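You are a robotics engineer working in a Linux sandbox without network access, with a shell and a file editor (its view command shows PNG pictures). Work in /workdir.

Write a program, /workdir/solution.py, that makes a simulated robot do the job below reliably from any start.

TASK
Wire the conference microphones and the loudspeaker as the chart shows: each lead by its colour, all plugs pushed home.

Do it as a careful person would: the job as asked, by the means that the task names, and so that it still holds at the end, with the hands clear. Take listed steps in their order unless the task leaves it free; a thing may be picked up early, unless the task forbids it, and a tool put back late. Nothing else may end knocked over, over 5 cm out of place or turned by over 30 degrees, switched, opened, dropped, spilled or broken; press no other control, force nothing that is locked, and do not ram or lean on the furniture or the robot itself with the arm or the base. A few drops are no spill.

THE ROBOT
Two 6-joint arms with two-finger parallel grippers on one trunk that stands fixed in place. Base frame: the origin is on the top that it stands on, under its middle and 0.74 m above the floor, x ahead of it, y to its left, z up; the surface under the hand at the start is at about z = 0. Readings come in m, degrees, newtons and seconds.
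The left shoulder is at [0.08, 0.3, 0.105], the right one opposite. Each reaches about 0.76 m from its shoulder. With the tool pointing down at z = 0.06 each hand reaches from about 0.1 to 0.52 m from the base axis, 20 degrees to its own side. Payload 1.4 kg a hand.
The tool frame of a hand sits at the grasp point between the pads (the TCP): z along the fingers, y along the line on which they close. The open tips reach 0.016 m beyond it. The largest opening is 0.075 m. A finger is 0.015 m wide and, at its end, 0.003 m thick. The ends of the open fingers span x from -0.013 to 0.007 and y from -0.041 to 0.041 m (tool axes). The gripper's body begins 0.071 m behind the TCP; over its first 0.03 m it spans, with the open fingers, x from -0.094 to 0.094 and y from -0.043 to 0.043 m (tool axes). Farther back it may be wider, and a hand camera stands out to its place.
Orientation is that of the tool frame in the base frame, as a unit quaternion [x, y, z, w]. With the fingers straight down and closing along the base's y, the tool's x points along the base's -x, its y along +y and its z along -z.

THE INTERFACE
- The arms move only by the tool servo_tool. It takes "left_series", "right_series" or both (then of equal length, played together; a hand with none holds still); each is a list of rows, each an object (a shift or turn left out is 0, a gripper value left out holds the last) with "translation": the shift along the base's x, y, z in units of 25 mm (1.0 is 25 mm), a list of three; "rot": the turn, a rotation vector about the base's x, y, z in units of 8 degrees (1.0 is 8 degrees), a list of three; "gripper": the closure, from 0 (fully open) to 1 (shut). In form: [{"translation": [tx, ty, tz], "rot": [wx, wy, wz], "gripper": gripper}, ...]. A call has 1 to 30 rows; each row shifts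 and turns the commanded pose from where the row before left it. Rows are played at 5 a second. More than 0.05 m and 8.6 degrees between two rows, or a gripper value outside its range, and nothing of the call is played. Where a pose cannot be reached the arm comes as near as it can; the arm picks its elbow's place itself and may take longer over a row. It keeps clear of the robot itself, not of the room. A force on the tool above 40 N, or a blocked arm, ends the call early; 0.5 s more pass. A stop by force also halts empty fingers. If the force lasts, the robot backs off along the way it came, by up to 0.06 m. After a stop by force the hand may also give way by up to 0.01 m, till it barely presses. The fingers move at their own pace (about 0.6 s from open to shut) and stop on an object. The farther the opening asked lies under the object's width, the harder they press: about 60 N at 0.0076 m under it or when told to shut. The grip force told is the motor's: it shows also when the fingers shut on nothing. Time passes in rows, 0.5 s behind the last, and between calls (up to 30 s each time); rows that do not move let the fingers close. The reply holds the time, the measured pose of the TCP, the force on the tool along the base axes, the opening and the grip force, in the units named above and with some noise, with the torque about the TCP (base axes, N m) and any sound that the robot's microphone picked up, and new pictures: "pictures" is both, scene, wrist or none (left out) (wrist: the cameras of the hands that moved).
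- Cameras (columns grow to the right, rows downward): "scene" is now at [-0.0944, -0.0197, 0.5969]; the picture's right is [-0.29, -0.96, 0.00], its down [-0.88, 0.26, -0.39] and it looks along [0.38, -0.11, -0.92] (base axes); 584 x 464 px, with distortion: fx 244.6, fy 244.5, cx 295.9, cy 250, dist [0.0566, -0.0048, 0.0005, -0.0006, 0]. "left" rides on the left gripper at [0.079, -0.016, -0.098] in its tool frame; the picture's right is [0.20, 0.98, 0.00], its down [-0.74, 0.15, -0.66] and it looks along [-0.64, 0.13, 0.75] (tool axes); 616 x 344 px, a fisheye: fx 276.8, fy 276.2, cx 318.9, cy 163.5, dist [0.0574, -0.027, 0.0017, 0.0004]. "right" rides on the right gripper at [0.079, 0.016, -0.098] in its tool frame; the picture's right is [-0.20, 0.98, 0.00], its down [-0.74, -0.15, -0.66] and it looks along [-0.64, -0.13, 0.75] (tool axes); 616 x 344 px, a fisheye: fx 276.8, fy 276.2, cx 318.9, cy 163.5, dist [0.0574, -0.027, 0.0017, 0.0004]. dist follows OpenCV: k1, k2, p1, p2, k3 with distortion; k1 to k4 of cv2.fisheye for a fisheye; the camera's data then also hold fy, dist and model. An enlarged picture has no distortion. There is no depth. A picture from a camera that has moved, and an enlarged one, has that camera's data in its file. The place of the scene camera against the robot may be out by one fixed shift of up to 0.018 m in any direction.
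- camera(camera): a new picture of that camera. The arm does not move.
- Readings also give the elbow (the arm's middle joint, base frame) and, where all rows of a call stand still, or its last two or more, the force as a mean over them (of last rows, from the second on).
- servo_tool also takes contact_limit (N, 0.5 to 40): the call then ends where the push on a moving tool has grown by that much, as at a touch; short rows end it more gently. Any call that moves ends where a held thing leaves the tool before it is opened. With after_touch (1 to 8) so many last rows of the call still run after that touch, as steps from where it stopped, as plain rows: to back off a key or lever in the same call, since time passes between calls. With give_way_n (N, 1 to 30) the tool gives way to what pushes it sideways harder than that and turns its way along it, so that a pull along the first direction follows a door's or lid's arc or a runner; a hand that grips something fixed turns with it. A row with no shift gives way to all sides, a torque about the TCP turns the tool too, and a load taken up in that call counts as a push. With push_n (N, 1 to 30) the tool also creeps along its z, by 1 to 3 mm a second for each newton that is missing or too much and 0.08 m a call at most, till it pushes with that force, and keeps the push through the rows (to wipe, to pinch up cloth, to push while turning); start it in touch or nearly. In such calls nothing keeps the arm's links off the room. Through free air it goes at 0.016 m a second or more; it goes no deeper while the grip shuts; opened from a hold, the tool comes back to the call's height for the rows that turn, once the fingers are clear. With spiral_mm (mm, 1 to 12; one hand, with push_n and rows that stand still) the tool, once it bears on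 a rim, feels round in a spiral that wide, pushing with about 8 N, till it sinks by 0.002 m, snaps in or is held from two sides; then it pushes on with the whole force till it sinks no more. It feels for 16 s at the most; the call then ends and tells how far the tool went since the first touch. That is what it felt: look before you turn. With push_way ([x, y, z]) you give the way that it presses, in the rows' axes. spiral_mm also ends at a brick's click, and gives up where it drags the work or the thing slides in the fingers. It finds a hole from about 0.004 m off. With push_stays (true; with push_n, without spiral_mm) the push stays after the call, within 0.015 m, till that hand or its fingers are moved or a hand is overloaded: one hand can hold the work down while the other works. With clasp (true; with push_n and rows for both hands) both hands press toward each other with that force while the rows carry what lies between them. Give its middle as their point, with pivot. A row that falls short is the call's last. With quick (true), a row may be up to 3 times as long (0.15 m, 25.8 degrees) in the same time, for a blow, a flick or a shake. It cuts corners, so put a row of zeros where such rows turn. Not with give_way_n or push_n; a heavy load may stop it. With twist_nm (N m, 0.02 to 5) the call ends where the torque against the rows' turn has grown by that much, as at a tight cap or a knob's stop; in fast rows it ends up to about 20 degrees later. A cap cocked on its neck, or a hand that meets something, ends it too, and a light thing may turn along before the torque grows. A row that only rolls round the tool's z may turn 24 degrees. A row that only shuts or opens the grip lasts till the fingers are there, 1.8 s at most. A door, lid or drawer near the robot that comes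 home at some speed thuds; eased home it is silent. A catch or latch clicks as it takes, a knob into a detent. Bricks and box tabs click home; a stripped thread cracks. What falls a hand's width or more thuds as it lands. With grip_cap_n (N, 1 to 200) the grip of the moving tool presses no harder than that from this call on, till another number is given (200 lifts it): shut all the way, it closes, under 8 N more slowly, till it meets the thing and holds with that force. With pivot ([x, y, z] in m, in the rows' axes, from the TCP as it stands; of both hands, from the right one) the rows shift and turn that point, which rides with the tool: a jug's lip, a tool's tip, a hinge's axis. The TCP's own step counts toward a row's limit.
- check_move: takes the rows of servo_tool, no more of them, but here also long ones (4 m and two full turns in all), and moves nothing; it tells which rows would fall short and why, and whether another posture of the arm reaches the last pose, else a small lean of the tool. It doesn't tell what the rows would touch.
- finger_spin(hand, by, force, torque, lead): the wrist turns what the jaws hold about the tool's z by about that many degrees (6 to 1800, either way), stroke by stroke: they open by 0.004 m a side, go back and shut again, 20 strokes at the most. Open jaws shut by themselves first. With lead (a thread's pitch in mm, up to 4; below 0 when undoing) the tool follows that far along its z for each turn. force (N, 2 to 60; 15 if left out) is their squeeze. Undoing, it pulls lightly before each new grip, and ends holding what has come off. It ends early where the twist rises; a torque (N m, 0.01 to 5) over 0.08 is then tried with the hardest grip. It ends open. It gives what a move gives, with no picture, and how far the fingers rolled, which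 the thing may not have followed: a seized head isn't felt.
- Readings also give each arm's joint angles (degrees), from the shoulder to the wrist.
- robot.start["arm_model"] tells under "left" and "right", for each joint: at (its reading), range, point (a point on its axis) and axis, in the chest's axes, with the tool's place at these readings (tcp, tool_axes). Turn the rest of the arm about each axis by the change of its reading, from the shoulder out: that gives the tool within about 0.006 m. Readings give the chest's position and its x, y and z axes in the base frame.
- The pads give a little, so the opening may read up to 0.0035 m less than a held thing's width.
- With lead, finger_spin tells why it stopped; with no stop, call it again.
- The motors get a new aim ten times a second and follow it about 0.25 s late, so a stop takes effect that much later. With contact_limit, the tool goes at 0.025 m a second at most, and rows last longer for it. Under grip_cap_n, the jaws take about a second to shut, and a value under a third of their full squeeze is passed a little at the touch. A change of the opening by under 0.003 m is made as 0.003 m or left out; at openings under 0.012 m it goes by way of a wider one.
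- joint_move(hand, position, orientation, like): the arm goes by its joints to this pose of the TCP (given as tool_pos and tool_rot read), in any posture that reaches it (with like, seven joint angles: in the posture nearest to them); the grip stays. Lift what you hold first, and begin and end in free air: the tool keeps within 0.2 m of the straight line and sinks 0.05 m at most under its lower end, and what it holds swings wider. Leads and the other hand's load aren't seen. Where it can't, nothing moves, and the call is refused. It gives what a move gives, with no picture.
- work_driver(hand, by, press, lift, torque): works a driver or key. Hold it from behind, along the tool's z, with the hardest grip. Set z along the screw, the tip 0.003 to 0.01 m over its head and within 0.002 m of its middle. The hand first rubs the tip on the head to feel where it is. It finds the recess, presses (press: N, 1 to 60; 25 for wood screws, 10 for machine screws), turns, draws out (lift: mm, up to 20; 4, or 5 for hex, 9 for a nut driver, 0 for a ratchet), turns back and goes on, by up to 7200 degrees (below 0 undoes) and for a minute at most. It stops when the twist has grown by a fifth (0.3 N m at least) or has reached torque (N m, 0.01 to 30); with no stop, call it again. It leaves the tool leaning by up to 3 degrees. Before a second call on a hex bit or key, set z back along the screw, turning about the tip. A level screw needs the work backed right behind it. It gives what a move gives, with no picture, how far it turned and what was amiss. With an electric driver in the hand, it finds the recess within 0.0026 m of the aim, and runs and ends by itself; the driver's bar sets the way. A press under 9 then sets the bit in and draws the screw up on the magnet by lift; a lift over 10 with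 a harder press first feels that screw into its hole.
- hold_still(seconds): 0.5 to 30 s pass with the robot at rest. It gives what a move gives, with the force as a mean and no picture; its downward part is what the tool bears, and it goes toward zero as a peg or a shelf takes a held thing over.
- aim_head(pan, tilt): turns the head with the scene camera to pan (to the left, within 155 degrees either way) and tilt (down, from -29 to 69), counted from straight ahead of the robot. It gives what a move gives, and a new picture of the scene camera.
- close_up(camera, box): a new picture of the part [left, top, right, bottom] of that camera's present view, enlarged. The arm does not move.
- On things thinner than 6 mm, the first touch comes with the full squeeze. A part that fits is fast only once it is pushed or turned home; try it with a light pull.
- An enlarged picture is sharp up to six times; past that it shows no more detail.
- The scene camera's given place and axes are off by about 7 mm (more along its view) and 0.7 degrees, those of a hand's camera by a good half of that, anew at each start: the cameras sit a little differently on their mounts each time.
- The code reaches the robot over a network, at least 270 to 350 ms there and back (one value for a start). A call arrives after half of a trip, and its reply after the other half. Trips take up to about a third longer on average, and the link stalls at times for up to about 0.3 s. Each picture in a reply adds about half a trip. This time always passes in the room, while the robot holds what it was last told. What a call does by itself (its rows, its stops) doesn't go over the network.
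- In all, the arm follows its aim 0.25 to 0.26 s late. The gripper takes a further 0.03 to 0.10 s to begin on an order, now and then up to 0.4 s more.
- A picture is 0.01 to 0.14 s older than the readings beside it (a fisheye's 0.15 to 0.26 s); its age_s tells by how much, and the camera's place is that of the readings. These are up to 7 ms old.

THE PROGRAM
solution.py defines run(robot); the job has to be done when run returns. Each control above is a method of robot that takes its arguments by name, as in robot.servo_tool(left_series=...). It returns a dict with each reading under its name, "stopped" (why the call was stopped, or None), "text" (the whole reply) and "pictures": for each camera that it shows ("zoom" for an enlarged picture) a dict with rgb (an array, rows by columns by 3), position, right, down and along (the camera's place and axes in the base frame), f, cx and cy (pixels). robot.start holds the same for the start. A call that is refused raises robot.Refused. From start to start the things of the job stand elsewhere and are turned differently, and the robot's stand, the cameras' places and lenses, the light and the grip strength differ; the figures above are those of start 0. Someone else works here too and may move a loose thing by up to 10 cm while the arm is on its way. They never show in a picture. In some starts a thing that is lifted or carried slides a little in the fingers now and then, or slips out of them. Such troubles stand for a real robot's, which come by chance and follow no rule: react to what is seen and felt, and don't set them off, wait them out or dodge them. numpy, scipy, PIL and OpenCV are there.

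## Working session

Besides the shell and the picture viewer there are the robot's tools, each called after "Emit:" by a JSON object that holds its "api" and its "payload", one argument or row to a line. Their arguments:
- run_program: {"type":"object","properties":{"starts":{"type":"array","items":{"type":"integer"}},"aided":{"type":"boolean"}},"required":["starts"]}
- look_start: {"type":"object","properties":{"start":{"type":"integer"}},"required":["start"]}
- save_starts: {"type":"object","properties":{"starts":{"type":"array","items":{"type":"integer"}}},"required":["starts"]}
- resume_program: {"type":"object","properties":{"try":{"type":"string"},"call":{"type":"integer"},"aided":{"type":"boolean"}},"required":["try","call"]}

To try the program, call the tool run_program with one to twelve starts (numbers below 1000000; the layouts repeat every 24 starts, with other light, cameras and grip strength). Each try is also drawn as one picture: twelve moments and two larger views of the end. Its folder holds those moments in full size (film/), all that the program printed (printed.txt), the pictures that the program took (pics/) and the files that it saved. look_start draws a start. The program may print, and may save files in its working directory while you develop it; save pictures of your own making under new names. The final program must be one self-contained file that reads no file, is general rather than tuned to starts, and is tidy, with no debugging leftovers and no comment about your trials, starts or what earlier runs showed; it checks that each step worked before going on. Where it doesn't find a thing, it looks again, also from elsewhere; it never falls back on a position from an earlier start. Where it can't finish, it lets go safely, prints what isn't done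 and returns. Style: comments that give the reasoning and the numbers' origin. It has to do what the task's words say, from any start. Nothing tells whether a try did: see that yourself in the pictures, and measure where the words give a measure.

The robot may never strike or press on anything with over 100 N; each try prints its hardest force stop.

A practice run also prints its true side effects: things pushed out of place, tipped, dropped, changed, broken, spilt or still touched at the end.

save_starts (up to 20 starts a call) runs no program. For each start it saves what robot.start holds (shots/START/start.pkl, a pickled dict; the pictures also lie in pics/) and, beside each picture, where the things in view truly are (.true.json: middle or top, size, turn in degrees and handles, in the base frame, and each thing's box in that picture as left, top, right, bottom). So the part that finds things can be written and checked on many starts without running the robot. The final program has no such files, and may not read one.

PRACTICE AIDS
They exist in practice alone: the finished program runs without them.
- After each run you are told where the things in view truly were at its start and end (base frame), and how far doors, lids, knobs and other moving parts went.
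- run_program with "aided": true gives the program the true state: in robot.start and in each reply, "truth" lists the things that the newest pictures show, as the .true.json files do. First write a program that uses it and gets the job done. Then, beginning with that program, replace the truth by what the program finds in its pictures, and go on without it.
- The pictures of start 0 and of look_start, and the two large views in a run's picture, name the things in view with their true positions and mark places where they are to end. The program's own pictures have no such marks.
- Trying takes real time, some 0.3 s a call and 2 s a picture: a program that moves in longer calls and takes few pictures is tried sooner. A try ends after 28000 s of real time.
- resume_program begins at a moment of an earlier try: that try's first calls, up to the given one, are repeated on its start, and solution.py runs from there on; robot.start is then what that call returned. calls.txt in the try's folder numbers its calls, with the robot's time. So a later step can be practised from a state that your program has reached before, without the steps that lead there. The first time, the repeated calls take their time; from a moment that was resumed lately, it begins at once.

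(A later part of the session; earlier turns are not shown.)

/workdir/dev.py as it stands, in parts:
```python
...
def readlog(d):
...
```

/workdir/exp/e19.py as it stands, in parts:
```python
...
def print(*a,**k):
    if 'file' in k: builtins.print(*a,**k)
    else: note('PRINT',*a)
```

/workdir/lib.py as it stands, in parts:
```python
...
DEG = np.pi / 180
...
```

```bash
cd /workdir && cat src/40_fit.py; cat exp/dbg.py exp/e19.py exp/e20.py exp/e22.py
```

```text
# ------------------------------------------------------------------------------------------------
# Finding a known shape's pose by laying its outline on the edges in a picture
# ------------------------------------------------------------------------------------------------

@dataclass
class Fit:
    pose: np.ndarray
    support: float  # the share of the visible outline that lies on a fitting edge; less if little shows


def hidden(view, points, solids):
    """Which points lie behind one of some convex solids, each given by its corners."""
    result = np.zeros(len(points), bool)
    for corners in solids:
        faces = ConvexHull(corners).equations
        at_eye = faces[:, :3] @ view.eye + faces[:, 3]
        change = (points - view.eye) @ faces[:, :3].T
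        crossing = -at_eye / np.where(change == 0, 1e-12, change)
        enters = np.where(change < 0, crossing, 0).max(1)
        leaves = np.where(change >= 0, crossing, 1).min(1)
        result |= enters < leaves
    return result


def within(pixels, corners):
    """Which pixels lie inside a convex polygon."""
    across = (np.roll(corners, -1, axis=0) - corners)[:, ::-1] * [1, -1]
    sides = pixels @ across.T - (corners * across).sum(1)
    return (sides >= 0).all(1) | (sides <= 0).all(1)


def along_loop(view, pose, loop, spacing=0.8 * MM):
    """Evenly spaced points round a convex loop, and their outward directions in the picture."""
    loop = np.vstack([loop, loop[:1]])
    pixels = view.pixels(place(pose, loop))
    sides = np.diff(pixels, axis=0)
    ends = np.r_[0, np.cumsum(length(sides))]
    marks = np.arange(0.1, ends[-1], max(spacing * view.scale(pose[:3, 3]), 1.5))
    side = np.searchsorted(ends, marks) - 1
    normals = sides[side, ::-1] * [1, -1] / length(sides[side])[:, None]
    normals *= np.sign(((pixels[side] - pixels.mean(0)) * normals).sum())
    return np.column_stack([np.interp(marks, ends, column) for column in loop.T]), normals


def find_edges(view, shape, pixels, normals, painted, reach, side):
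    """The best edge across each outline point, up to `reach` pixels off, and its worth (0 to 1).

    Where a shape is `painted`, its `contrast` rates whether the colours `side` pixels to each side
    suit it.  Bare metal mirrors the room, so there any edge will do.  So does paint that is seen at
    a glancing angle, which is why an edge of the wrong colours still counts for something.
    """
    steps = np.arange(-reach - side - 1, reach + side + 2)
    across = pixels[:, None] + steps[:, None] * normals[:, None]
    along = normals[:, None, ::-1] * [1, -1]
    colours = np.mean([sample(view.rgb, across + k * along) for k in (-1.5, 0, 1.5)], 0)
    # The root gives edges in the shade their due; on that scale, grain has slopes under 1.5.
    slope = length(ndimage.gaussian_filter1d(20 * np.sqrt(colours + 5), 1.0, axis=1, order=1))
    colours = ndimage.gaussian_filter1d(colours, 0.8, axis=1)
    suits = shape.contrast(colours[:, :-2 * side], colours[:, 2 * side:])
    worth = np.where(painted[:, None], 0.3 + 0.7 * suits, 1)
    steps, slope = steps[side:-side], slope[:, side:-side]
    peaks = slope >= ndimage.maximum_filter1d(slope, 3, axis=1)
    merit = peaks * np.sqrt(slope) * worth * (1 - 0.4 * (steps / reach) ** 2)
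    best, each = merit[:, 1:-1].argmax(1) + 1, np.arange(len(pixels))
    before, at, after = (slope[each, best + k] for k in (-1, 0, 1))
    fraction = np.clip((after - before) / np.maximum(4 * at - 2 * before - 2 * after, 0.1), -1, 1)
    return (pixels + (steps[best] + fraction)[:, None] * normals,
            (worth * peaks)[each, best] * ramp(at, 1.5, 4))


def fit_outline(view, shape, guess, doubt, reach, covers=(), expected=None, axes=np.eye(4)):
    """Move a shape from `guess` until its outline lies on edges, sought up to `reach` metres off.

    `doubt` says how far (three shifts in mm and three turns in degrees, along `axes`) the pose may
    be from what is `expected`; it settles what the picture leaves open.  `covers` are solids that
    may hide parts of the outline.
    """
    expected = guess if expected is None else expected
    leeway = np.kron(np.eye(2), axes[:3, :3].T @ expected[:3, :3])
    leeway /= (np.array(doubt) * np.repeat([MM, DEG], 3))[:, None]
    prior = leeway.T @ leeway
    vector = to_vector(inverse(expected) @ guess)
    scale = view.scale(guess[:3, 3])
    close = max(1.0, 0.15 * MM * scale)  # in pixels: how well the shapes are known
    side = max(3, int(MM * scale))  # clear of an edge's blur and of its rounded rim
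    for span in np.geomspace(max(reach * scale, 3 * close), 3 * close, 6):
        pose = expected @ from_vector(vector)
        points, normals, painted = shape.outline(view, pose)
        pixels = view.pixels(place(pose, points))
        seen = view.shows(pixels) & ~hidden(view, place(pose, points), covers)
        if np.sum(seen & painted) < 20:
            return Fit(guess, 0.0)
        points, normals, painted = points[seen], normals[seen], painted[seen]
        edges, worth = find_edges(view, shape, pixels[seen], normals, painted, int(span), side)
        worth[~painted] *= worth[painted].mean()  # metal alone does not tell whose plug it is

        def misses(trial):
            pixels = view.pixels(place(expected @ from_vector(trial), points))
            return ((pixels - edges) * normals).sum(1)

        for _ in range(3):  # Gauss-Newton, with stray edges weighed down
            miss = misses(vector)
            slopes = np.column_stack([misses(vector + step) - miss for step in 1e-5 * np.eye(6)])
            slopes /= 1e-5
            scatter = span / 3
            weights = worth / (scatter ** 2 + miss ** 2) * (np.abs(miss) < span)
            vector = vector - np.linalg.solve((slopes.T * weights) @ slopes + prior,
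                                              (slopes.T * weights) @ miss + prior @ vector)
    on_edge = worth / (1 + (misses(vector) / (1.5 * close)) ** 2)
    support = np.average(on_edge, weights=1 + painted) * ramp(seen.mean(), 0, 0.5)
    return Fit(expected @ from_vector(vector), support)


def locate(view, shape, guesses, doubt, reach, covers=(), axes=np.eye(4)):
    """The best fit of a shape that is turned like one of the guesses and within `reach` of it.

    Each guess's outline is slid over the picture; the few places where the colours on its two
    sides suit best are then fitted.
    """
    step = 1.5 * MM
    scale = view.scale(guesses[0][:3, 3])
    soft = cv2.GaussianBlur(view.rgb, (0, 0), 0.3 * step * scale)
    steps = np.arange(-round(reach / step), round(reach / step) + 1) * step
    slides = grid(steps, steps, 0)
    starts = []
    for guess in guesses:
        points, normals, painted = shape.outline(view, guess)
        if painted.sum() < 20:
            continue
        points, normals = points[painted][::2], normals[painted][::2]
        pixels = view.pixels(place(guess, points)) + scale * slides[..., None, :2]
        inside, outside = (sample(soft, pixels + way * step * scale * normals) for way in (-1, 1))
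        merit = (shape.contrast(inside, outside) * view.shows(pixels)).mean(-1)
        peaks = (merit == ndimage.maximum_filter(merit, 5)) & (merit > 0.1)
        starts += [(value, guess, slide) for value, slide in zip(merit[peaks], slides[peaks])]
    tries = 5 + len(guesses) // 20
    fits = [fit_outline(view, shape, shift(*view.pose[:3, :3] @ slide) @ guess, doubt, 2 * step,
                        covers, guess, axes)
            for _, guess, slide in sorted(starts, key=lambda start: -start[0])[:tries]]
    return max(fits, key=lambda fit: fit.support, default=Fit(guesses[0], 0.0))


def guesses_round(view, pose, depths, swings=(0,)):
    """A pose, also nearer and further (mm), and swung about the line of sight (degrees)."""
    middle = pose[:3, 3]
    ray = (middle - view.eye) / length(middle - view.eye)
    return np.array([from_vector(np.r_[middle + ray * depth * MM, ray * swing * DEG])
                     @ shift(*-middle) @ pose for depth in depths for swing in swings])


# ------------------------------------------------------------------------------------------------
# The plugs.  A plug's frame sits in the middle of its body: x toward the nose, y across its wide
# face.  The sizes (mm) were measured in enlarged pictures and with the gripper.
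# ------------------------------------------------------------------------------------------------

def block(back, front, width, height, rounding=0.0):
    """The corners of a box with rounded edges, in metres."""
    half = np.array([front - back, width, height]) / 2
    bulge = np.array([v for v in itertools.product(range(3), repeat=3) if 2 in v], float)
    corner = np.unique(half - rounding + rounding * bulge / length(bulge)[:, None], axis=0)
    signs = np.array(list(itertools.product((-1, 1), repeat=3)))
    return ((signs[:, None] * corner).reshape(-1, 3) + [(front + back) / 2, 0, 0]) * MM


def turned_part(*rings):
    """The corners of a round part, from its (x, radius) pairs, in metres."""
    angles = np.linspace(0, 2 * np.pi, 24, endpoint=False)
    return np.array([(x, r * np.cos(a), r * np.sin(a)) for x, r in rings for a in angles]) * MM


def tint(rgb, colour):
    """How strongly a pixel has a colour, whatever the light's strength: about 1 on a lead.

    The grey room comes to 0.25 under the strongest colour casts, and a plug's face that is seen
    at a glancing angle fades to 0.5.
    """
    r, g, b = np.moveaxis(rgb / (rgb.sum(-1, keepdims=True) + 15), -1, 0)
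    if colour == "red":
        return (r - g) / 0.48
    if colour == "blue":
        return (b - r) / 0.4
    if colour == "yellow":
        return (np.minimum(r, g) - b) / 0.33
    return 1 - ramp(np.ptp([r, g, b], axis=0), 0.12, 0.2)


PLUG_FACE, PLUG_TAIL, PLUG_RADIUS = 14.5 * MM, -24.4 * MM, 7.5 * MM  # the same on all plugs


class Plug:
    """The shape of a lead's plugs: a round jack on the white lead, flat ones on the others."""

    def __init__(self, colour, jaws=()):
        self.colour = colour
        self.jaws = jaws  # the fingers that hold it, as solids in its frame
        self.is_round = colour == "white"
        if self.is_round:
            self.body = turned_part((-14.5, 6.0), (-12.5, 7.5), (14.5, 7.5))
            self.nose = turned_part((14.5, 3.1), (42.2, 3.1), (43.7, 1.6))
        else:
            self.body = block(-14.5, 14.5, 17, 15, 2.15)
            self.nose = np.vstack([block(14.5, 25.3, 11.75, 8), block(25.3, 27.5, 11.15, 3.6)])
        self.boot = turned_part((-24.4, 3.2), (-14.5, 5.0))
        self.corners = np.vstack([self.body, self.boot, self.nose])
        self.tip = self.nose[:, X].max()
        self.alike = np.arange(0, 360, 10 if self.is_round else 180)  # rolls that change nothing

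    def turns(self, yaws, dips, rolls):
        """All combinations of some angles (degrees); a round plug looks the same at any roll."""
        yaw, dip, roll = choices(yaws, dips, [0] if self.is_round else rolls) * DEG
        return turn(Z, yaw) @ turn(Y, dip) @ turn(X, roll)

    def outline(self, view, pose):
        """Points on the outlines of body, boot and nose, their normals, and which are painted."""
        parts = [self.body, self.boot, self.nose]
        hulls = [cv2.convexHull(np.float32(view.pixels(place(pose, part))), returnPoints=False)
                 for part in parts]
        loops = [part[hull[:, 0]] for part, hull in zip(parts, hulls)]
        nose_on = place(inverse(pose), view.eye)[X] > PLUG_FACE
        pieces = []
        for part, loop in zip(parts, loops):
            points, normals = along_loop(view, pose, loop)
            outside = view.pixels(place(pose, points)) + 2 * normals
            free = points[:, X] > PLUG_TAIL + 0.1 * MM  # the cable goes on from there
            free &= ~hidden(view, place(pose, points), [place(pose, jaw) for jaw in self.jaws])
            for other, other_loop in zip(parts, loops):
                # Where two parts overlap, only the step between metal and paint shows.
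                if other is not part and (part if nose_on else other) is not self.nose:
                    free &= ~within(outside, view.pixels(place(pose, other_loop)))
            pieces.append((points[free], normals[free], np.full(free.sum(), part is not self.nose)))
        return tuple(np.concatenate(piece) for piece in zip(*pieces))

    def contrast(self, inside, outside):
        own, beyond = tint(inside, self.colour), tint(outside, self.colour)
        if not self.is_round:
            return ramp(own, 0.25, 0.5) * (1 - ramp(beyond / np.maximum(own, 0.25), 0.35, 0.75))
        # White is told by being lighter than its background, though its shaded side may be darker.
        step = np.log((inside.sum(-1) + 9) / (outside.sum(-1) + 9))
        return own * np.max([1 - beyond, ramp(step, 0, 0.25), 0.5 * ramp(-step, 0, 0.15)], 0)


def lead_mask(view, colour, scale):
    """The pixels that have a lead's colour; `scale` is the view's pixels to the metre."""
    rgb = cv2.GaussianBlur(view.rgb, (0, 0), 1.0)
    mask = tint(rgb, colour) > 0.5
    if colour == "white":  # a white lead is some 1.5 times as light as the table round it
        light = rgb.mean(-1).astype(np.uint8)
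        mask &= light > 1.2 * cv2.medianBlur(light, min(int(0.04 * scale), 120) * 2 + 1)
    return mask


def plug_spots(view, colour, scale):
    """The pixels at the middles of patches of a lead's colour that are too thick for its cable."""
    mask = ndimage.binary_closing(lead_mask(view, colour, scale),  # bridges glints on the edges
                                  iterations=int(1.5 * MM * scale) + 1)
    depth = ndimage.distance_transform_edt(mask)
    labels, count = ndimage.label(depth > 4 * MM * scale)
    spots = [ndimage.center_of_mass(depth ** 2, labels, label)[::-1]
             for label in range(1, count + 1) if np.sum(labels == label) < (0.04 * scale) ** 2]
    return np.reshape(spots, (-1, 2))


def fit_loose_plug(view, plug, pixel, level):
    """The pose of a plug that is seen at a pixel and rests on a level.

    Mostly it lies flat.  A cable that rises from it lifts its tail, and a twisted one rolls it.
    """
    def best_fit(dips, rolls, doubt):
        poses = plug.turns(range(0, 360, 15), dips, rolls)
        heights = level - place(poses, plug.corners)[..., Z].min(1)
        poses[:, :3, 3] = view.at_height(pixel, heights[:, None])
        return locate(view, plug, poses, doubt, 4.5 * MM)

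    flat = best_fit([0], [0], (20, 20, 1, 3, 3, 15))
    if not 0.3 < flat.support < 0.88:
        return flat
    return clearly_better(flat, best_fit((5, 25, 50, 80), (0, -30, 30), (20, 20, 1, 10, 10, 15)))


def clearly_better(likely, other):
    """Of two fits the likely one, unless the other is better by more than chance makes it."""
    return other if other.support > likely.support + 0.07 else likely


def seek_plug(view, plug, guess, covers, reach, enough):
    """A plug's pose close to a guess; the search widens until the support is `enough`."""
    doubt = (20, 20, 20, 5, 5, 5)
    guesses = guesses_round(view, guess, (0, -18, 18), (0, -10, 10))
    fit = locate(view, plug, guesses if reach > 0.02 else guesses[:1], doubt, reach, covers)
    if fit.support < (0.7 if reach > 0.02 else 0.5):
        guesses = guesses_round(view, guess, range(-40, 41, 20), (0, -15, 15))
        fit = clearly_better(fit, locate(view, plug, guesses, doubt, 1.7 * reach, covers))
    turns = plug.turns((0, -18, 18), (0, -10, 10, -22, 22, -40, 40), (0, -30, 30))
    for _ in range(3):
        if fit.support >= enough:
            break
        guesses = (guesses_round(view, fit.pose, (0, -18, 18))[:, None] @ turns).reshape(-1, 4, 4)
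        turned = locate(view, plug, guesses, (20, 20, 20, 15, 15, 15), 0.009, covers)
        if clearly_better(fit, turned) is fit:
            break
        fit = turned
    return fit
import pickle,time
np.set_printoptions(precision=1,suppress=True,linewidth=200)
LOG=[]
_logf=None
def dump(e):
    global _logf
    if _logf is None: _logf=open('log.pkl','wb')
    pickle.dump(e,_logf);_logf.flush()
def note(*a):
    with open('notes.txt','a') as f: print('[%d]'%len(LOG),*a,file=f)
_call=Rig.call
def _c(s,control,**k):
    r=_call(s,control,**k)
    e=dict(name=control,k=k,told={h:q.copy() for h,q in s.told.items()},r={a:b for a,b in s.reading.items() if a!='pictures'},pics=list(r['pictures']),mount=dict(s.mount),truth=r.get('truth'))
    LOG.append(control);e['n']=len(LOG);dump(e)
    known=('t','left_','right_','chest','head','stopped','text','pictures','truth')
    ex={a:b for a,b in r.items() if not (a in known or a.startswith(known[1:5]) or 'joints allow' in a or 'stops so far' in a)}
    if control=='servo_tool' and (ex or r['stopped']): note('EXTRA',r['stopped'],ex)
    return r
Rig.call=_c
_follow=Rig.follow
def _f(s,paths,*a,**k):
    q0={h:s.joints(h) for h in paths};lag=dict(s.lag)
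    if len(paths)>1: note('travel_together',len(paths['left']),'rows')
    try: _follow(s,paths,*a,**k)
    finally:
        for hand,path in paths.items(): dump(dict(name='follow',n=len(LOG),hand=hand,q0=q0[hand],path=path,q1=s.joints(hand),lag=lag[hand]))
Rig.follow=_f
import os,sys
_NP=[0]
def _draw(view,shape,pose,text,covers=(),half=.04,size=300):
    c=view.pixels(pose[:3,3]);h=half*view.scale(pose[:3,3])
    if isinstance(shape,(Unit,Chart)) or h>view.size[0]/2: c=view.size/2;h=view.size[0]/2
    k=size/(2*h);off=c-h
    im=cv2.warpAffine(cv2.GaussianBlur(view.rgb,(0,0),max(.3,.3/k)),np.array([[k,0,(-off[0]+.5)*k-.5],[0,k,(-off[1]+.5)*k-.5]]),(size,size))
    im=np.clip(im*1.25,0,255).astype(np.uint8)
    P,n,_=shape.outline(view,pose);H=hidden(view,place(pose,P),covers)
    for p,hh in zip((view.pixels(place(pose,P))-off+.5)*k-.5,H):
        x,y=int(round(p[0])),int(round(p[1]))
        if 0<=x<size and 0<=y<size: im[y,x]=(255,0,255) if hh else (0,255,0)
    cv2.putText(im,text,(2,12),0,.45,(255,255,255))
    os.makedirs('f',exist_ok=True);_NP[0]+=1
    cv2.imwrite('fit_%03d_%d.jpg'%(len(LOG),_NP[0]),im[:,:,::-1],[cv2.IMWRITE_JPEG_QUALITY,95,cv2.IMWRITE_JPEG_SAMPLING_FACTOR,cv2.IMWRITE_JPEG_SAMPLING_FACTOR_444])
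U6=np.repeat([MM,DEG],3)
_locate=locate
def locate(view,shape,guesses,doubt,reach,covers=(),*a,**k):
    f=_locate(view,shape,guesses,doubt,reach,covers,*a,**k)
    dump(dict(name='locate',n=len(LOG),shape=getattr(shape,'colour',None) or getattr(shape,'name','CHART'),guesses=guesses,doubt=doubt,reach=reach,covers=covers,cam=view.pose,pose=f.pose,support=f.support,by=sys._getframe(1).f_code.co_name))
    if view.eye[0]>0:
        _draw(view,shape,f.pose,'%d %.2f'%(len(LOG),f.support),covers)
        note('  fit %.2f'%f.support,to_vector(inverse(guesses[0])@f.pose)/U6)
    return f
def wrapm(cls,name,show=False):
    fn=getattr(cls,name)
    def w(s,*a,**k):
        note(name,*[x for x in a if isinstance(x,(str,tuple))],'t=%.0f'%s.rig.reading['t'])
        r=fn(s,*a,**k)
        if show: note('  ->',r)
        return r
    setattr(cls,name,w)
def checkpoint(job,**extra):
    d=lambda o:{k:v for k,v in o.__dict__.items() if k not in('rig','bench','robot','units','hands','lookout','plug')}
    st=dict(rig=d(job.rig),units={n:u.pose for n,u in job.bench.units.items()},bench=d(job.bench),job=d(job),hands=d(job.hands),lookout=d(job.lookout),plug=job.hands.plug and job.hands.plug.colour,extra=extra)
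    pickle.dump(st,open('ck%d.pkl'%len(LOG),'wb'));note('CHECKPOINT')
def restore(robot,file):
    st=pickle.load(open(file,'rb'));job=Job.__new__(Job);job.rig=Rig.__new__(Rig);job.rig.__dict__.update(st['rig']);job.rig.robot=robot
    job.bench=Bench();job.bench.__dict__.update(st['bench']);job.__dict__.update(st['job'])
    job.hands=Hands(job.rig,job.bench);job.lookout=Lookout(job.rig,job.bench);job.hands.__dict__.update(st['hands']);job.lookout.__dict__.update(st['lookout'])
    job.hands.plug=st['plug'] and Plug(st['plug'])
    for n,p in st['units'].items(): job.bench.units[n].pose=p
    LOG.extend([0]*int(file.split('ck')[-1][:-4]))
    return job,st['extra']
for _n in ('pass_to','let_go','lay_down','lay_out'): wrapm(Hands,_n)
_pick=Hands.pick
def _pk(s,pick,plan):
    g=pick.grasp;note('pick',pick.hand,pick.part,'cost %.1f lean %d'%(pick.cost,round(np.arctan2(g[0,2],-g[0,0])/DEG)),'t=%.0f'%s.rig.reading['t']);return _pick(s,pick,plan)
Hands.pick=_pk
def eul(p): return '%s(%d,%d,%d)'%(np.round(p[:3,3]*1e3).astype(int),*Rotation.from_matrix(p[:3,:3]).as_euler('ZYX',degrees=True))
_take=Hands.take
def _t(s,hand,pose,part):
    h0=inverse(s.rig.tool(hand))@pose
    try: _take(s,hand,pose,part)
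    finally: note('take',hand,part,'%.1f'%(s.rig.opening(hand)*1e3),h0[:3,3]*1e3,'lean %.0f'%(np.arctan2(h0[2,0],-h0[0,0])/DEG))
Hands.take=_t
_las=Plugging.look
def _l(s,*a,**k):
    r=_las(s,*a,**k)
    P=inverse(s.unit.pose)@s.rig.tool(s.hand)@s.hands.held[s.hand]
    note('   tip',r,'axis',P[:2,0]/DEG,'yaw %.1f'%(np.arctan2(P[1,1],P[0,1])/DEG));return r
Plugging.look=_l
_ih=Plugging.is_home
def _ihh(s):
    r=_ih(s);note('HOME' if r else 'NOT HOME',s.key,'t=%.0f'%s.rig.reading['t']);return r
Plugging.is_home=_ihh
wrapm(Plugging,'run')
_press=Rig.press
def _p(s,hand,point,force):
    _press(s,hand,point,force);note('   press %.0f'%length(force),s.reading.get(hand+'_force'),'z %.1f'%(s.tool(hand)[2,3]*1e3))
Rig.press=_p
_connect=Lead.connect
LIMIT=[1e9]
class Enough(Exception): pass
_li=Lead.__init__
def _lii(s,job,colour):
    checkpoint(job);note('CONNECT',colour,'t=%.0f'%job.rig.reading['t'])
    if job.rig.reading['t']>LIMIT[0]: raise Enough()
    _li(s,job,colour)
Lead.__init__=_lii
def _cn(s):
    try: _connect(s)
    except Setback as e:
        note('SETBACK',str(e)[:110]);shot(s,s.front,'setback');raise
Lead.connect=_cn
_ffe=Lead.fetch_far_end
def _ff(s,w):
    try: _ffe(s,w)
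    except Setback as e:
        note('SETBACK far',str(e)[:110]);shot(s,s.front,'setback');raise
Lead.fetch_far_end=_ff
def shot(job,p,name,r=.3):
    v=job.lookout.view(p+[0,0,.05],r);cv2.imwrite('%s_%03d.jpg'%(name,len(LOG)),v.rgb[:,:,::-1].astype(np.uint8))
_lp=Lookout.loose_plugs
def _lpp(s,*a,**k):
    r=_lp(s,*a,**k);note('loose',*[eul(p) for p in r]);return r
Lookout.loose_plugs=_lpp
_rv=Lookout.review
def _rvv(s,unit):
    P=unit.pose.copy();n=set(s.bench.plugged);_rv(s,unit);d,a=gap(P,unit.pose)
    if d==0 or d>.006 or a>3*DEG or n!=set(s.bench.plugged): note('REVIEW',unit.name,'%.0f mm %.0f deg'%(d*1e3,a/DEG),n-set(s.bench.plugged))
Lookout.review=_rvv
_work=Job.work
def _wk(s):
    try: _work(s)
    except Enough: pass
    finally:
        note('END',len(s.bench.plugged),'t=%.0f'%s.rig.reading['t']);shot(s,s.bench.row[:3,3],'end',.36)
Job.work=_wk
import builtins
def print(*a,**k):
    if 'file' in k: builtins.print(*a,**k)
    else: note('PRINT',*a)
# one lead only, chosen by the start's numbers; extra head pictures
LIMIT[0]=100
_rk=Job.rank
def _rank(s,c):
    k=int(abs(s.rig.robot.start['left_tool_pos'][0])*1e4)%4
    return (c!=COLOURS[k],)+_rk(s,c)
Job.rank=_rank
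# trial lay-outs before going on
_ffe2=Lead.fetch_far_end
_DONE=[]
def _ff2(s,w):
    if not _DONE:
        _DONE.append(1)
        for p in (45,25,45):
            LAY_PITCH[0]=p;s.bench.whim=1
            try:
                spot=s.hands.lay_out(w);P=s.lookout.loose_plugs(s.plug,spot,1,further=0);h=OTHER[w]
                k=P and plan_pick(s.bench.beside(s.rig.balls(w)),h,s.plug,P[0],{'nose':0})
                note('TRIAL',p,'%.1f'%k.cost if P else None)
            except Setback as e: note('TRIAL',p,e)
        LAY_PITCH[0]=45;s.bench.whim=0
    _ffe2(s,w)
Lead.fetch_far_end=_ff2
```

```bash
cd /workdir && cat src/50_units.py src/55_chart.py | head -210; for f in nn.sh summ.py fits.py sb.py zz.py ci.py pr.py hf.py; do echo "## $f"; head -c 900 $f; echo; done
```

```text
# ------------------------------------------------------------------------------------------------
# The units.  A unit's frame sits on its top, in the middle of its row of sockets: x toward its
# back, y to the left.  The sizes were measured in enlarged pictures.
# ------------------------------------------------------------------------------------------------

UNIT_HEIGHT, UNIT_FRONT, UNIT_BACK = 42 * MM, -36.4 * MM, 93.6 * MM


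def rounded_loop(depth, width, rounding):
    """A level rectangle with round corners; sizes in mm, points in metres."""
    angles = np.add.outer(np.arange(4) * 90, np.linspace(0.01, 89.99, 5)).ravel() * DEG
    circle = np.column_stack([np.cos(angles), np.sin(angles), 0 * angles])
    return (np.sign(circle) * (np.array([depth, width, 0]) / 2 - rounding) + rounding * circle) * MM


PLATE = rounded_loop(26, 28, 3)  # the light grey plate round each socket
FLAT_HOLE, ROUND_HOLE = rounded_loop(12.5, 8.8, 0.1), rounded_loop(7.2, 7.2, 3.59)
LABEL = place(shift(UNIT_FRONT, 0, -21.1 * MM) @ turn(Y, 90 * DEG), rounded_loop(24, 92, 2.5))


@dataclass
class Unit:
    name: str
    width: float
    sockets: dict  # name -> (y, whether it is round), from left to right
    pose: np.ndarray = None

    def socket(self, name):
        return self.pose @ shift(y=self.sockets[name][0])

    def outline(self, view, pose):
        """The edges of what is light on the dark casing: the label, and the plates' two rims."""
        loops = [(LABEL, 1, 2 * MM)]
        for y, is_round in self.sockets.values():
            hole = ROUND_HOLE if is_round else FLAT_HOLE
            loops += [(PLATE + [0, y, 0], 1, 0.8 * MM), (hole + [0, y, 0], -1, 0.8 * MM)]
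        pieces = []
        for loop, outward, spacing in loops:
            points, normals = along_loop(view, pose, loop, spacing)
            pieces.append((points, outward * normals, np.full(len(points), True)))
        return tuple(np.concatenate(piece) for piece in zip(*pieces))

    @staticmethod
    def contrast(inside, outside):
        darker = ramp(np.log((inside.max(-1) + 3) / (outside.max(-1) + 3)), 0.05, 0.4)
        return darker * tint(outside, "white")


def make_units():
    in_and_out = {"IN": (34 * MM, False), "OUT": (-34 * MM, False)}
    units = [Unit("SPEAKER", 0.11, {"IN": (0.0, True)}),
             Unit("CONTROL", 0.17, {"SPEAKER": (56 * MM, True), "RECORD": (0.0, True),
                                    "MICS": (-56 * MM, False)})]
    units += [Unit(name, 0.12, in_and_out) for name in ("CHAIR", "GUEST", "CLERK")]
    return {unit.name: unit for unit in units}


def label_names(rgb, grey):
    """The units that a label's colour may stand for; `grey` is something grey in the same light.

    The limits are half of what the orange, the green and the purple label measure.
    """
    r, g, b = np.log((rgb + 3) / (grey + 3))
    greenness = g - (r + b) / 2
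    if r - b > 0.6:
        return ["CHAIR"]
    if abs(greenness) > 0.1:
        return ["GUEST" if greenness > 0 else "CLERK"]
    return ["SPEAKER", "CONTROL"]


def plate_likeness(view, frame, xs, ys):
    """For a millimetre grid on a level: how much lighter than hole and surround a plate would be."""
    pixels = view.pixels(place(frame, grid(xs, ys, 0)))
    light = np.log(cv2.GaussianBlur(sample(view.rgb, pixels).sum(-1), (0, 0), 0.8) + 9)

    def ring(radius):
        angles = np.linspace(0, 2 * np.pi, 16, endpoint=False)
        steps = np.rint(radius * np.column_stack([np.cos(angles), np.sin(angles)])).astype(int)
        return np.sort([np.roll(light, step, (0, 1)) for step in steps], 0)

    # The ranks allow for a cable across the plate and for the lettering in front of it.
    likeness = ring(10.5)[3:9].mean(0) - np.maximum(ring(2)[4:].mean(0), ring(21)[9])
    return likeness * view.shows(pixels, 10), light


def find_plates(view, middle, radius):
    """The poses of the free socket plates round a point, each up to quarter turns."""
    steps = np.arange(-radius, radius, MM)
    frame = shift(middle[X], middle[Y], UNIT_HEIGHT)
    likeness, light = plate_likeness(view, frame, steps, steps)
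    labels, count = ndimage.label(likeness > 0.3)
    yaws = np.arange(0, 90, 2) * DEG
    corners = place(turn(Z, yaws), grid([-12, -10, 10, 12], [-12, -10, 10, 12], 0).reshape(-1, 3))
    plates = []
    for spot in ndimage.center_of_mass(likeness, labels, range(1, count + 1)):
        lit = sample(light, (corners[..., :2] + spot)[..., ::-1]).mean(1)
        yaw = np.angle(np.sum(lit * np.exp(4j * yaws))) / 4
        plates.append(frame @ shift(*(np.array(spot) * MM - radius)) @ turn(Z, yaw))
    return plates


def colour_at(view, pose, points):
    return np.median(sample(view.rgb, view.pixels(place(pose, points.reshape(-1, 3)))), 0)


def sight_units(view, middle, radius, units):
    """(unit, fit) for whatever looks like a unit with a free socket near a point.

    Each plate is tried as each socket of each unit.  A try is right where the unit's other plates
    and its label are then found in their places.
    """
    label = grid(UNIT_FRONT, np.linspace(-41, 41, 21) * MM, np.array([-31, -30, -12, -11]) * MM)
    sightings = []
    for plate in find_plates(view, middle, radius):
        grey, dark = colour_at(view, plate, 0.7 * PLATE), colour_at(view, plate, 1.3 * PLATE)
        for unit, quarter in itertools.product(units, range(4)):
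            for y, _ in unit.sockets.values():
                pose = plate @ turn(Z, quarter * 90 * DEG) @ shift(y=-y)
                corners = grid([UNIT_FRONT, 0.02], [-unit.width / 2, unit.width / 2], [-0.03, 0])
                if (place(inverse(pose), view.eye)[X] > -0.15  # its front would be turned away
                        or not view.shows(view.pixels(place(pose, corners))).all()):
                    continue
                colour = colour_at(view, pose, label)
                if colour.max() > 1.1 * dark.max() and unit.name in label_names(colour, grey):
                    fit = fit_outline(view, unit, pose, (30, 30, 30, 0.01, 0.01, 8), 4 * MM)
                    if fit.support > 0.4:
                        sightings.append((unit, fit))
    return sightings


def best_sightings(sightings):
    """Name -> fit.  Of two that claim one spot, that which explains more plates is right."""
    chosen = {}
    for unit, fit in sorted(sightings, key=lambda s: -s[1].support ** 2 * len(s[0].sockets)):
        if unit.name not in chosen and all(gap(fit.pose, other.pose)[0] > 0.095
                                           for other in chosen.values()):
            chosen[unit.name] = fit
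    return chosen
# ------------------------------------------------------------------------------------------------
# The chart.  It draws the row of units at half size, as dark boxes, and each lead as a line that
# hangs from one socket to another.  Its frame sits in the middle of the boxes, z up the sheet.
# ------------------------------------------------------------------------------------------------

COLOURS = ("white", "red", "blue", "yellow")
CHART_SCALE, CHART_GAP, CHART_BOX_HEIGHT = 0.51, 16.5 * MM, 104 * MM  # measured in its picture
CHART_FOOT = shift(x=0.115) @ turn(Y, 30 * DEG)  # it leans back from just behind the row


class Chart:
    def __init__(self, units):
        """`units` stand in this order from left to right."""
        self.units = units
        edges = np.cumsum([0] + [CHART_SCALE * unit.width + CHART_GAP for unit in units])
        self.middles = (edges[-1] - edges[:-1] - edges[1:]) / 2

    def outline(self, view, pose):
        pieces = []
        for unit, middle in zip(self.units, self.middles):
            loop = rounded_loop(CHART_BOX_HEIGHT / MM, CHART_SCALE * unit.width / MM, 4)
            points, normals = along_loop(view, pose, place(shift(y=middle) @ turn(Y, 90 * DEG), loop),
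                                         6 * MM)
            pieces.append((points, normals, np.full(len(points), True)))
        return tuple(np.concatenate(piece) for piece in zip(*pieces))

    @staticmethod
    def contrast(inside, outside):
        return ramp(np.log((outside.sum(-1) + 9) / (inside.sum(-1) + 9)), 0.1, 0.5)

    def read(self, view, guess):
        """(unit, socket) -> colour: for each colour, the two sockets with most of it under them."""
        guesses = guesses_round(view, guess, (0, -25, 25), np.arange(-6, 7, 1.5))
        fit = locate(view, self, guesses, (40, 40, 40, 6, 6, 6), 0.06)
        if fit.support < 0.5:
            raise Setback("the chart is not in sight")
        keys = [(unit.name, name) for unit in self.units for name in unit.sockets]
        sockets = [middle + CHART_SCALE * y for unit, middle in zip(self.units, self.middles)
                   for y, _ in unit.sockets.values()]

        def under_sockets(ys, zs):
            strip = grid(0, ys, zs).reshape(-1, 3) * MM
            return sample(view.rgb, view.pixels(place(fit.pose @ shift(y=np.array(sockets)), strip)))

        wiring = {}
        for colour in COLOURS:
            if colour == "white":  # it shows best on its short way across the dark box
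                strips = under_sockets(range(-5, 6), range(-49, -33))
                marked = strips.sum(-1) > 1.8 * np.percentile(strips.sum(-1), 30)
            else:  # wide enough to show a line's corner where a gooseneck hides its leg
                strips, marked = under_sockets(range(-17, 18), range(-110, -30)), True
            areas = np.sum(marked & (tint(strips, colour) > 0.5), 1)
            wiring.update({keys[k]: colour for k in np.argsort(-areas)[:2] if areas[k] > 25})
        if len(wiring) < 2 * len(COLOURS):
            raise Setback("the chart's lines cannot be told apart")
        return wiring
## nn.sh
for a in "${@:2}"; do IFS=: read s a b <<< "$a"; echo -n "== $s: "; awk -F'[][]' -v a=$a -v b=$b '$2>=a && $2<=b' runs/$1_start$s/notes.txt | grep -v -e ' fit ' -e CHECKP | sed -E 's/ +/ /g; s/^\[[0-9]+\] press ([0-9]+) \[[^]]*\] z /p\1:/; s/ yaw.*//; s/\[ /[/g; s/EXTRA stopped in row [0-9]+ \([a-z ]+\): the//' | cut -c1-60 | tr '\n' ' '; echo; done

## summ.py
import sys,glob,re
for d in sorted(glob.glob('/workdir/runs/'+sys.argv[1]+'*'),key=lambda d:int(d.split('start')[1])):
    out='== %s L%d'%(d.split('start')[1],int(d.split('start')[1])%24);cur=None
    for l in open(d+'/notes.txt'):
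        m=re.match(r'\[(\d+)\] (.*)',l)
        if not m: continue
        n,t=m.groups()
        if t.startswith('CONNECT') or t.startswith('END'):
            if cur:
                if re.fullmatch('P.>>OP.TIH>IH',steps) and not res: out+=' %s ok'%cur
                elif steps or res: out+='\n   %s %s %s\n  '%(cur,steps,res)
            if t.startswith('END'): out+=' '+t;cur=None;continue
            cur=n+':'+t[8];steps='';res=''
        elif t.startswith('pick'): steps+='P'+t[5]
        elif t.startswith('pass_to'): steps+='>'
        elif t.startswith('lay_out'): steps+='O'
        elif t.startswith('travel_tog'): steps+='T'
        elif t.startswith('
## fits.py
import sys
from dev import *
d=glob.glob('/workdir/runs/'+sys.argv[1]+'*')[0];a,b=(int(sys.argv[2]),int(sys.argv[3])) if len(sys.argv)>2 else (0,1e9)
F=sorted(glob.glob(d+'/fit_*.jpg'),key=lambda f:[int(x) for x in os.path.basename(f)[4:-4].split('_')])
F=[f for f in F if a<=int(os.path.basename(f).split('_')[1])<=b]
sc=float(sys.argv[4]) if len(sys.argv)>4 else 1
tile([cv2.imread(f)[:,:,::-1] for f in F],min(len(F),int(5/sc)),'/workdir/v/a.png',sc)

## sb.py
import sys
from dev import *
ims=[]
for a in sys.argv[2:]:
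    s,n=a.split(':');d=glob.glob(f'/workdir/runs/{sys.argv[1]}_start{s}')[0]
    f=min(glob.glob(d+'/setback_*.jpg'),key=lambda f:abs(int(f.split('_')[-1][:-4])-int(n)))
    im=cv2.imread(f)[:,:,::-1].copy();h=len(im);im=cv2.resize(im[h//6:-h//6,h//6:-h//6],(400,400));cv2.putText(im,a,(5,20),0,.7,(0,255,0),2);ims.append(im)
tile(ims,4,'v/a.png')

## zz.py
# zz.py RUN crop start:n ... : raw hand pictures, middle crop
import sys
from dev import *
ims=[];C={};f=float(sys.argv[2])
for a in sys.argv[3:]:
    s,n=a.split(':');d=f'/workdir/runs/{sys.argv[1]}_start{s}'
    if d not in C: C[d]=[e for e in readlog(d) if e['name']=='close_up']
    e=min(C[d],key=lambda e:abs(e['n']-int(n)));im=load(e['file'])['rgb'];h=len(im);k=int(h*(1-f)/2)
    im=np.clip(cv2.resize(im[k:h-k,k:h-k],(400,400),interpolation=cv2.INTER_CUBIC)*1.3,0,255).astype(np.uint8);cv2.putText(im,'%s:%d'%(s,e['n']),(5,20),0,.6,(0,255,0),2);ims.append(im)
tile(ims,4,'v/a.png')

## ci.py
# per look in close_in: plug pose in tool frame + tool z + force
import sys,lib,numpy as np;np.set_printoptions(precision=1,suppress=True)
from dev import *
from lib import *
d=glob.glob('/workdir/runs/'+sys.argv[1])[0];a,b=int(sys.argv[2]),int(sys.argv[3])
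L=readlog(d);cu=None;last={}
for e in L:
    if not a<=e['n']<=b: continue
    if e['name']=='close_up': cu=e
    if e['name']=='follow':
        h=e['hand'];G=tool_pose(h,e['path'][-1]);T=tool_pose(h,e['q1'])
        print(e['n'],'move miss',(T-G)[:3,3]*1e3,'%.1fdeg'%(gap(T,G)[1]/DEG),'tcp',T[:3,3]*1e3,'pitch %.0f'%(np.arccos(-T[2,2])/DEG))
    if e['name']=='locate' and cu and cu['k']['camera']!='scene':
        h=cu['k']['camera'];T=toolof(cu,h);P=inverse(T)@e['pose']
        print(e['n'],'   fit %.2f'%e['support'],P[:3,3]*1e3,'ax',P[:3,0]*100,'z %.1f'%(e['pose'][2,3]*1e3),'dip %.0f'%(-np.arcsin(e['pose'][2,0])/DEG),'F',cu['r'][h+'
## pr.py
import sys,re
from dev import *
from lib import *
np.set_printoptions(precision=1,suppress=True,linewidth=200)
for a in sys.argv[1:]:
    d,x,y=a.split(':');L=[e for e in readlog('runs/'+d) if 'r' in e];print(a)
    for a,e in zip(L,L[1:]):
        if e['name']!='servo_tool' or not int(x)<=e['n']<=int(y): continue
        h='left' if 'left_series' in e['k'] else 'right';q=joints_for(h,toolof(a if e['r']['stopped'] else e,h))
        print(e['n'],(e['told'][h]-q)/DEG,np.array(e['r'][h+'_force']),np.array(e['r'][h+'_wrist_torque'])*10,toolof(e,h)[:3,3]*1e3,'B' if e['r']['stopped'] else '',e['r'].get('heard',''))

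## hf.py
# hf.py RUN start:call ... head-camera fits of loose plugs
import sys
from dev import *
ims=[];C={}
for a in sys.argv[2:]:
    s,n=a.split(':')
    if s not in C: C[s]=locates(f'{sys.argv[1]}_start{s}/')
    E=[e for e in C[s] if e['camera']=='scene' and e['shape'].islower() and e['n']<=int(n)];E=[e for e in E if e['n']==E[-1]['n']]
    for e in sorted(E,key=lambda e:-e['support'])[:2]:
        ims.append(cropfit(viewof(e),shapeof(e),e['pose'],.05,250,'%s:%d %.2f d%.0f'%(s,e['n'],e['support'],-np.degrees(np.arcsin(e['pose'][2,0])))))
tile(ims,6,'v/a.png')
```

```bash
cd /workdir && ./nn.sh 035 7:20:80 | cut -c1-170
```

```text
== 7: [28] CONNECT white t=30 [29] loose [247 232 7](14,0,0) [258 151 7](7,0,1) [29] pick left body cost 5.4 lean 20 t=30 [41] SETBACK the left hand does not get to the p
```

```bash
cd /workdir && ./nn.sh 035 7:28:90; python ci.py 035_start7 29 41; python fits.py 035_start7 29 75 .7
```

```text
== 7: [28] CONNECT white t=30 [29] loose [247 232 7](14,0,0) [258 151 7](7,0,1) [29] pick left body cost 5.4 lean 20 t=30 [41] SETBACK the left hand does not get to the plug [42] PRINT Setback with the white lead: the left hand does n [42] let_go left t=66 [49] CONNECT white t=74 [50] loose [247 232 7](14,0,0) [258 151 7](8,0,0) [50] pick left body cost 5.8 lean 20 t=74 [61] take left body 12.8 [-0.9 0.8 13.2] lean 20 [62] pass_to right nose t=103 [67] let_go right t=116 [74]  force on the tool passed its limit at 40 N (the readin [74] let_go right t=138 [75] EXTRA None {'the right forearm leant on something, up t [76] EXTRA None {'the right forearm leant on something, up t [89] take right nose 5.0 [1.7 -1.2 37. ] lean -90 [89] let_go left t=171 
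30 move miss [-0.6  2.6 -4.9] 1.0deg tcp [212.4 146.3  65.3] pitch 20
31    fit 0.94 [-17.9   5.8  67.7] ax [-93.6  -4.1  35. ] z 7.7 dip 1 F [0.8, 0.6, -1.9]
32 move miss [-1.3  0.4 -0.8] 0.1deg tcp [238.2 154.5  37.4] pitch 20
33    fit 0.96 [-2.8  1.4 32.4] ax [-93.8   1.   34.6] z 8.1 dip 1 F [-0.9, -1.1, 0.0]
34 move miss [-4.9  3.6  0.3] 1.8deg tcp [241.2 162.3  20.2] pitch 19
35    fit 0.94 [-5.7 -4.3 14.1] ax [-94.7   1.2  32. ] z 8.0 dip 1 F [-1.2, 0.4, 4.2]
36 move miss [-5.1  2.9  1.1] 1.7deg tcp [241.1 161.2  20.8] pitch 20
37    fit 0.95 [-5.6 -4.2 14.3] ax [-94.7   1.4  32.1] z 8.4 dip 1 F [-1.4, 2.2, 2.3]
38 move miss [-4.5  3.5  1. ] 1.5deg tcp [241.5 160.9  21.1] pitch 20
39    fit 0.95 [-5.4 -4.  14.5] ax [-94.5   1.4  32.6] z 8.4 dip 1 F [-0.9, -0.1, 3.3]
40 move miss [-4.8  3.4  0.9] 1.5deg tcp [241.5 160.9  21. ] pitch 20
41    fit 0.95 [-5.5 -4.  14.5] ax [-94.5   0.8  32.6] z 8.3 dip 1 F [-2.3, 1.9, 4.4]
```

View /workdir/v/a.png

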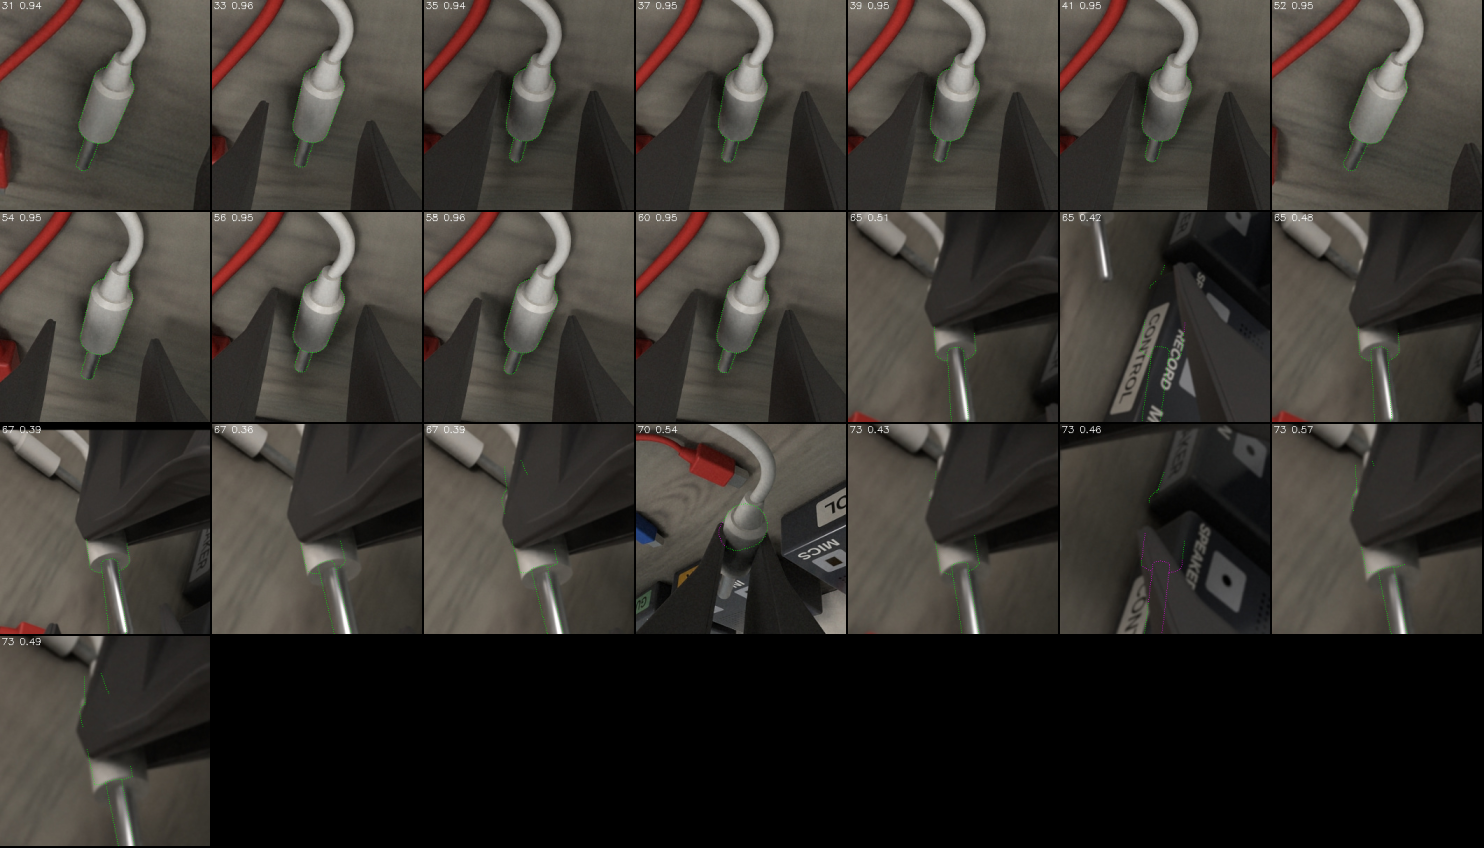

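```bash
cd /workdir && cat > t41.py <<'E'
import sys
from dev import *
from lib import *
np.set_printoptions(precision=1,suppress=True,linewidth=200)
d,a,b=sys.argv[1],int(sys.argv[2]),int(sys.argv[3])
for e in readlog('runs/'+d):
    if not a<=e['n']<=b: continue
    if e['name']=='follow': print(e['n'],e['hand'],'goal',e['path'][-1]/DEG,'miss',(e['q1']-e['path'][-1])/DEG,len(e['path']))
    if e['name']=='servo_tool':
        print('    ',[ (k,v) for k,v in e['r'].items() if not k.startswith(('left_','right_','chest','head','t','stopped'))], e['r']['stopped'])
E
python t41.py 035_start7 30 41; python t41.py 035_start7 50 77 | cut -c1-400; grep -a leant runs/035_start7/notes.txt
```

```text
     [("left joints allow a turn about the tool's z of", [190.0, -60.0])] None
30 left goal [-49.8 -15.1 129.3  55.5  17.6  55.3] miss [ 0.5  0.6  0.7 -0.4 -0.3 -0.6] 11
     [("left joints allow a turn about the tool's z of", [180.0, -70.0])] None
32 left goal [-45.1  -6.  129.6  49.2  19.2  47.4] miss [-0.1 -0.3  0.5 -0.2  0.   0.1] 4
     [("left joints allow a turn about the tool's z of", [180.0, -70.0])] None
34 left goal [-43.   -4.1 132.4  44.   18.8  45.9] miss [ 0.2  0.  -0.1  1.5 -0.6 -0.7] 2
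     [("left joints allow a turn about the tool's z of", [180.0, -70.0])] None
36 left goal [-43.6  -3.1 131.6  44.8  19.6  46.2] miss [ 0.  -0.2 -0.1  1.5 -0.7 -0.7] 1
     [("left joints allow a turn about the tool's z of", [180.0, -70.0])] None
38 left goal [-44.1  -2.6 131.1  45.4  20.1  46.6] miss [-0.  -0.1 -0.2  1.5 -0.2 -0.4] 1
     [("left joints allow a turn about the tool's z of", [180.0, -70.0])] None
40 left goal [-44.   -2.5 131.   45.4  20.1  46.7] miss [-0.1 -0.  -0.2  1.7 -0.1 -0. ] 1
     [("left joints allow a turn about the tool's z of", [190.0, -60.0])] None
51 left goal [-48.7 -15.  129.   55.7  16.5  55.2] miss [ 0.3  0.6  0.9 -1.9 -0.2 -0. ] 11
     [("left joints allow a turn about the tool's z of", [180.0, -70.0])] None
53 left goal [-40.9 -12.2 134.8  44.   14.1  44. ] miss [ 0.2  0.3  0.1 -0.7  0.   0. ] 4
     [("left joints allow a turn about the tool's z of", [180.0, -70.0])] None
55 left goal [-40.2  -8.7 136.5  39.5  14.6  43.6] miss [ 0.   0.4  0.1 -0.4  0.1 -0.2] 2
     [("left joints allow a turn about the tool's z of", [180.0, -70.0])] None
57 left goal [-40.5  -8.1 135.8  40.2  14.9  43.8] miss [ 0.1 -0.2 -0.2 -0.3 -0.2  0.2] 1
     [("left joints allow a turn about the tool's z of", [180.0, -70.0])] None
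59 left goal [-41.7  -6.7 134.7  41.4  16.6  44.4] miss [-0.1 -0.2  0.1 -0.1 -0.  -0. ] 1
     [("left joints allow a turn about the tool's z of", [180.0, -70.0])] None
     [("left joints allow a turn about the tool's z of", [180.0, -70.0])] None
62 left goal [-41.8 -10.6 125.9  53.9  16.6  44.5] miss [ 0.3 -0.   0.1  0.  -0.  -0.2] 5
     [("left joints allow a turn about the tool's z of", [100.0, -150.0])] None
63 left goal [-37.8  -8.  110.4  56.2  -5.9 -21.2] miss [ 0.3  0.5 -0.5  0.3 -0.5 -0. ] 10
     [("right joints allow a turn about the tool's z of", [20.0, -210.0])] None
64 right goal [ 32.1   5.9 120.5  11.4  52.8 -90.4] miss [-0.1 -0.2 -0.2  1.2 -0.4  0.7] 14
     [("right joints allow a turn about the tool's z of", [10.0, -220.0])] None
66 right goal [  36.4   13.2  123.    -6.4   48.7 -100.3] miss [-0.1  0.1 -0.2  0.2 -0.  -0.1] 5
     [("right joints allow a turn about the tool's z of", [20.0, -220.0])] None
68 right goal [ 28.3   5.5 123.8   7.6  54.5 -91.5] miss [ 0.4  0.4 -0.2 -0.2 -0.1 -0.6] 6
     [("right joints allow a turn about the tool's z of", [130.0, -130.0])] None
69 right goal [  0.  -29.3  86.6  72.8  -0.    0. ] miss [ 0.4 -0.1 -0.9  0.1 -0.  -0.2] 14
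     [("left joints allow a turn about the tool's z of", [100.0, -140.0])] None
71 left goal [-39.9  -3.1 107.1  57.5  -6.2 -19. ] miss [ 0.2  0.3 -0.1  0.1 -0.1  0. ] 2
     [("right joints allow a turn about the tool's z of", [20.0, -210.0])] None
72 right goal [ 29.3   6.4 123.4  10.4  56.5 -89.6] miss [-0.2  0.3  0.2  0.6  0.4  0.8] 14
     [("right joints allow a turn about the tool's z of", [20.0, -220.0]), ('stops so far', '1, the hardest at 40 N')] stopped in row 12 (right hand): the force on the tool passed its limit at 40 N (the readings are from after the stop); the commanded pose is now the measured one
74 right goal [  37.5   54.9   93.1  -19.2   79.8 -104.5] miss [ -3.2 -13.9   8.9   7.7   1.1   4.9] 13
     [("right joints allow a turn about the tool's z of", [60.0, -190.0]), ('stops so far', '1, the hardest at 40 N')] None
75 right goal [ 26.6  49.3  78.2  60.5  83.9 -42.7] miss [  3.2  -6.7  11.5 -25.3  -1.1 -18.6] 6
     [("right joints allow a turn about the tool's z of", [130.0, -130.0]), ('stops so far', '1, the hardest at 40 N')] None
76 right goal [  0.  -29.3  86.6  72.8  -0.    0. ] miss [-0.4 -4.   5.7 -5.1  1.2  0.7] 16
[75] EXTRA None {'the right forearm leant on something, up to 8 N': ''}
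[76] EXTRA None {'the right forearm leant on something, up to 13 N': ''}
```

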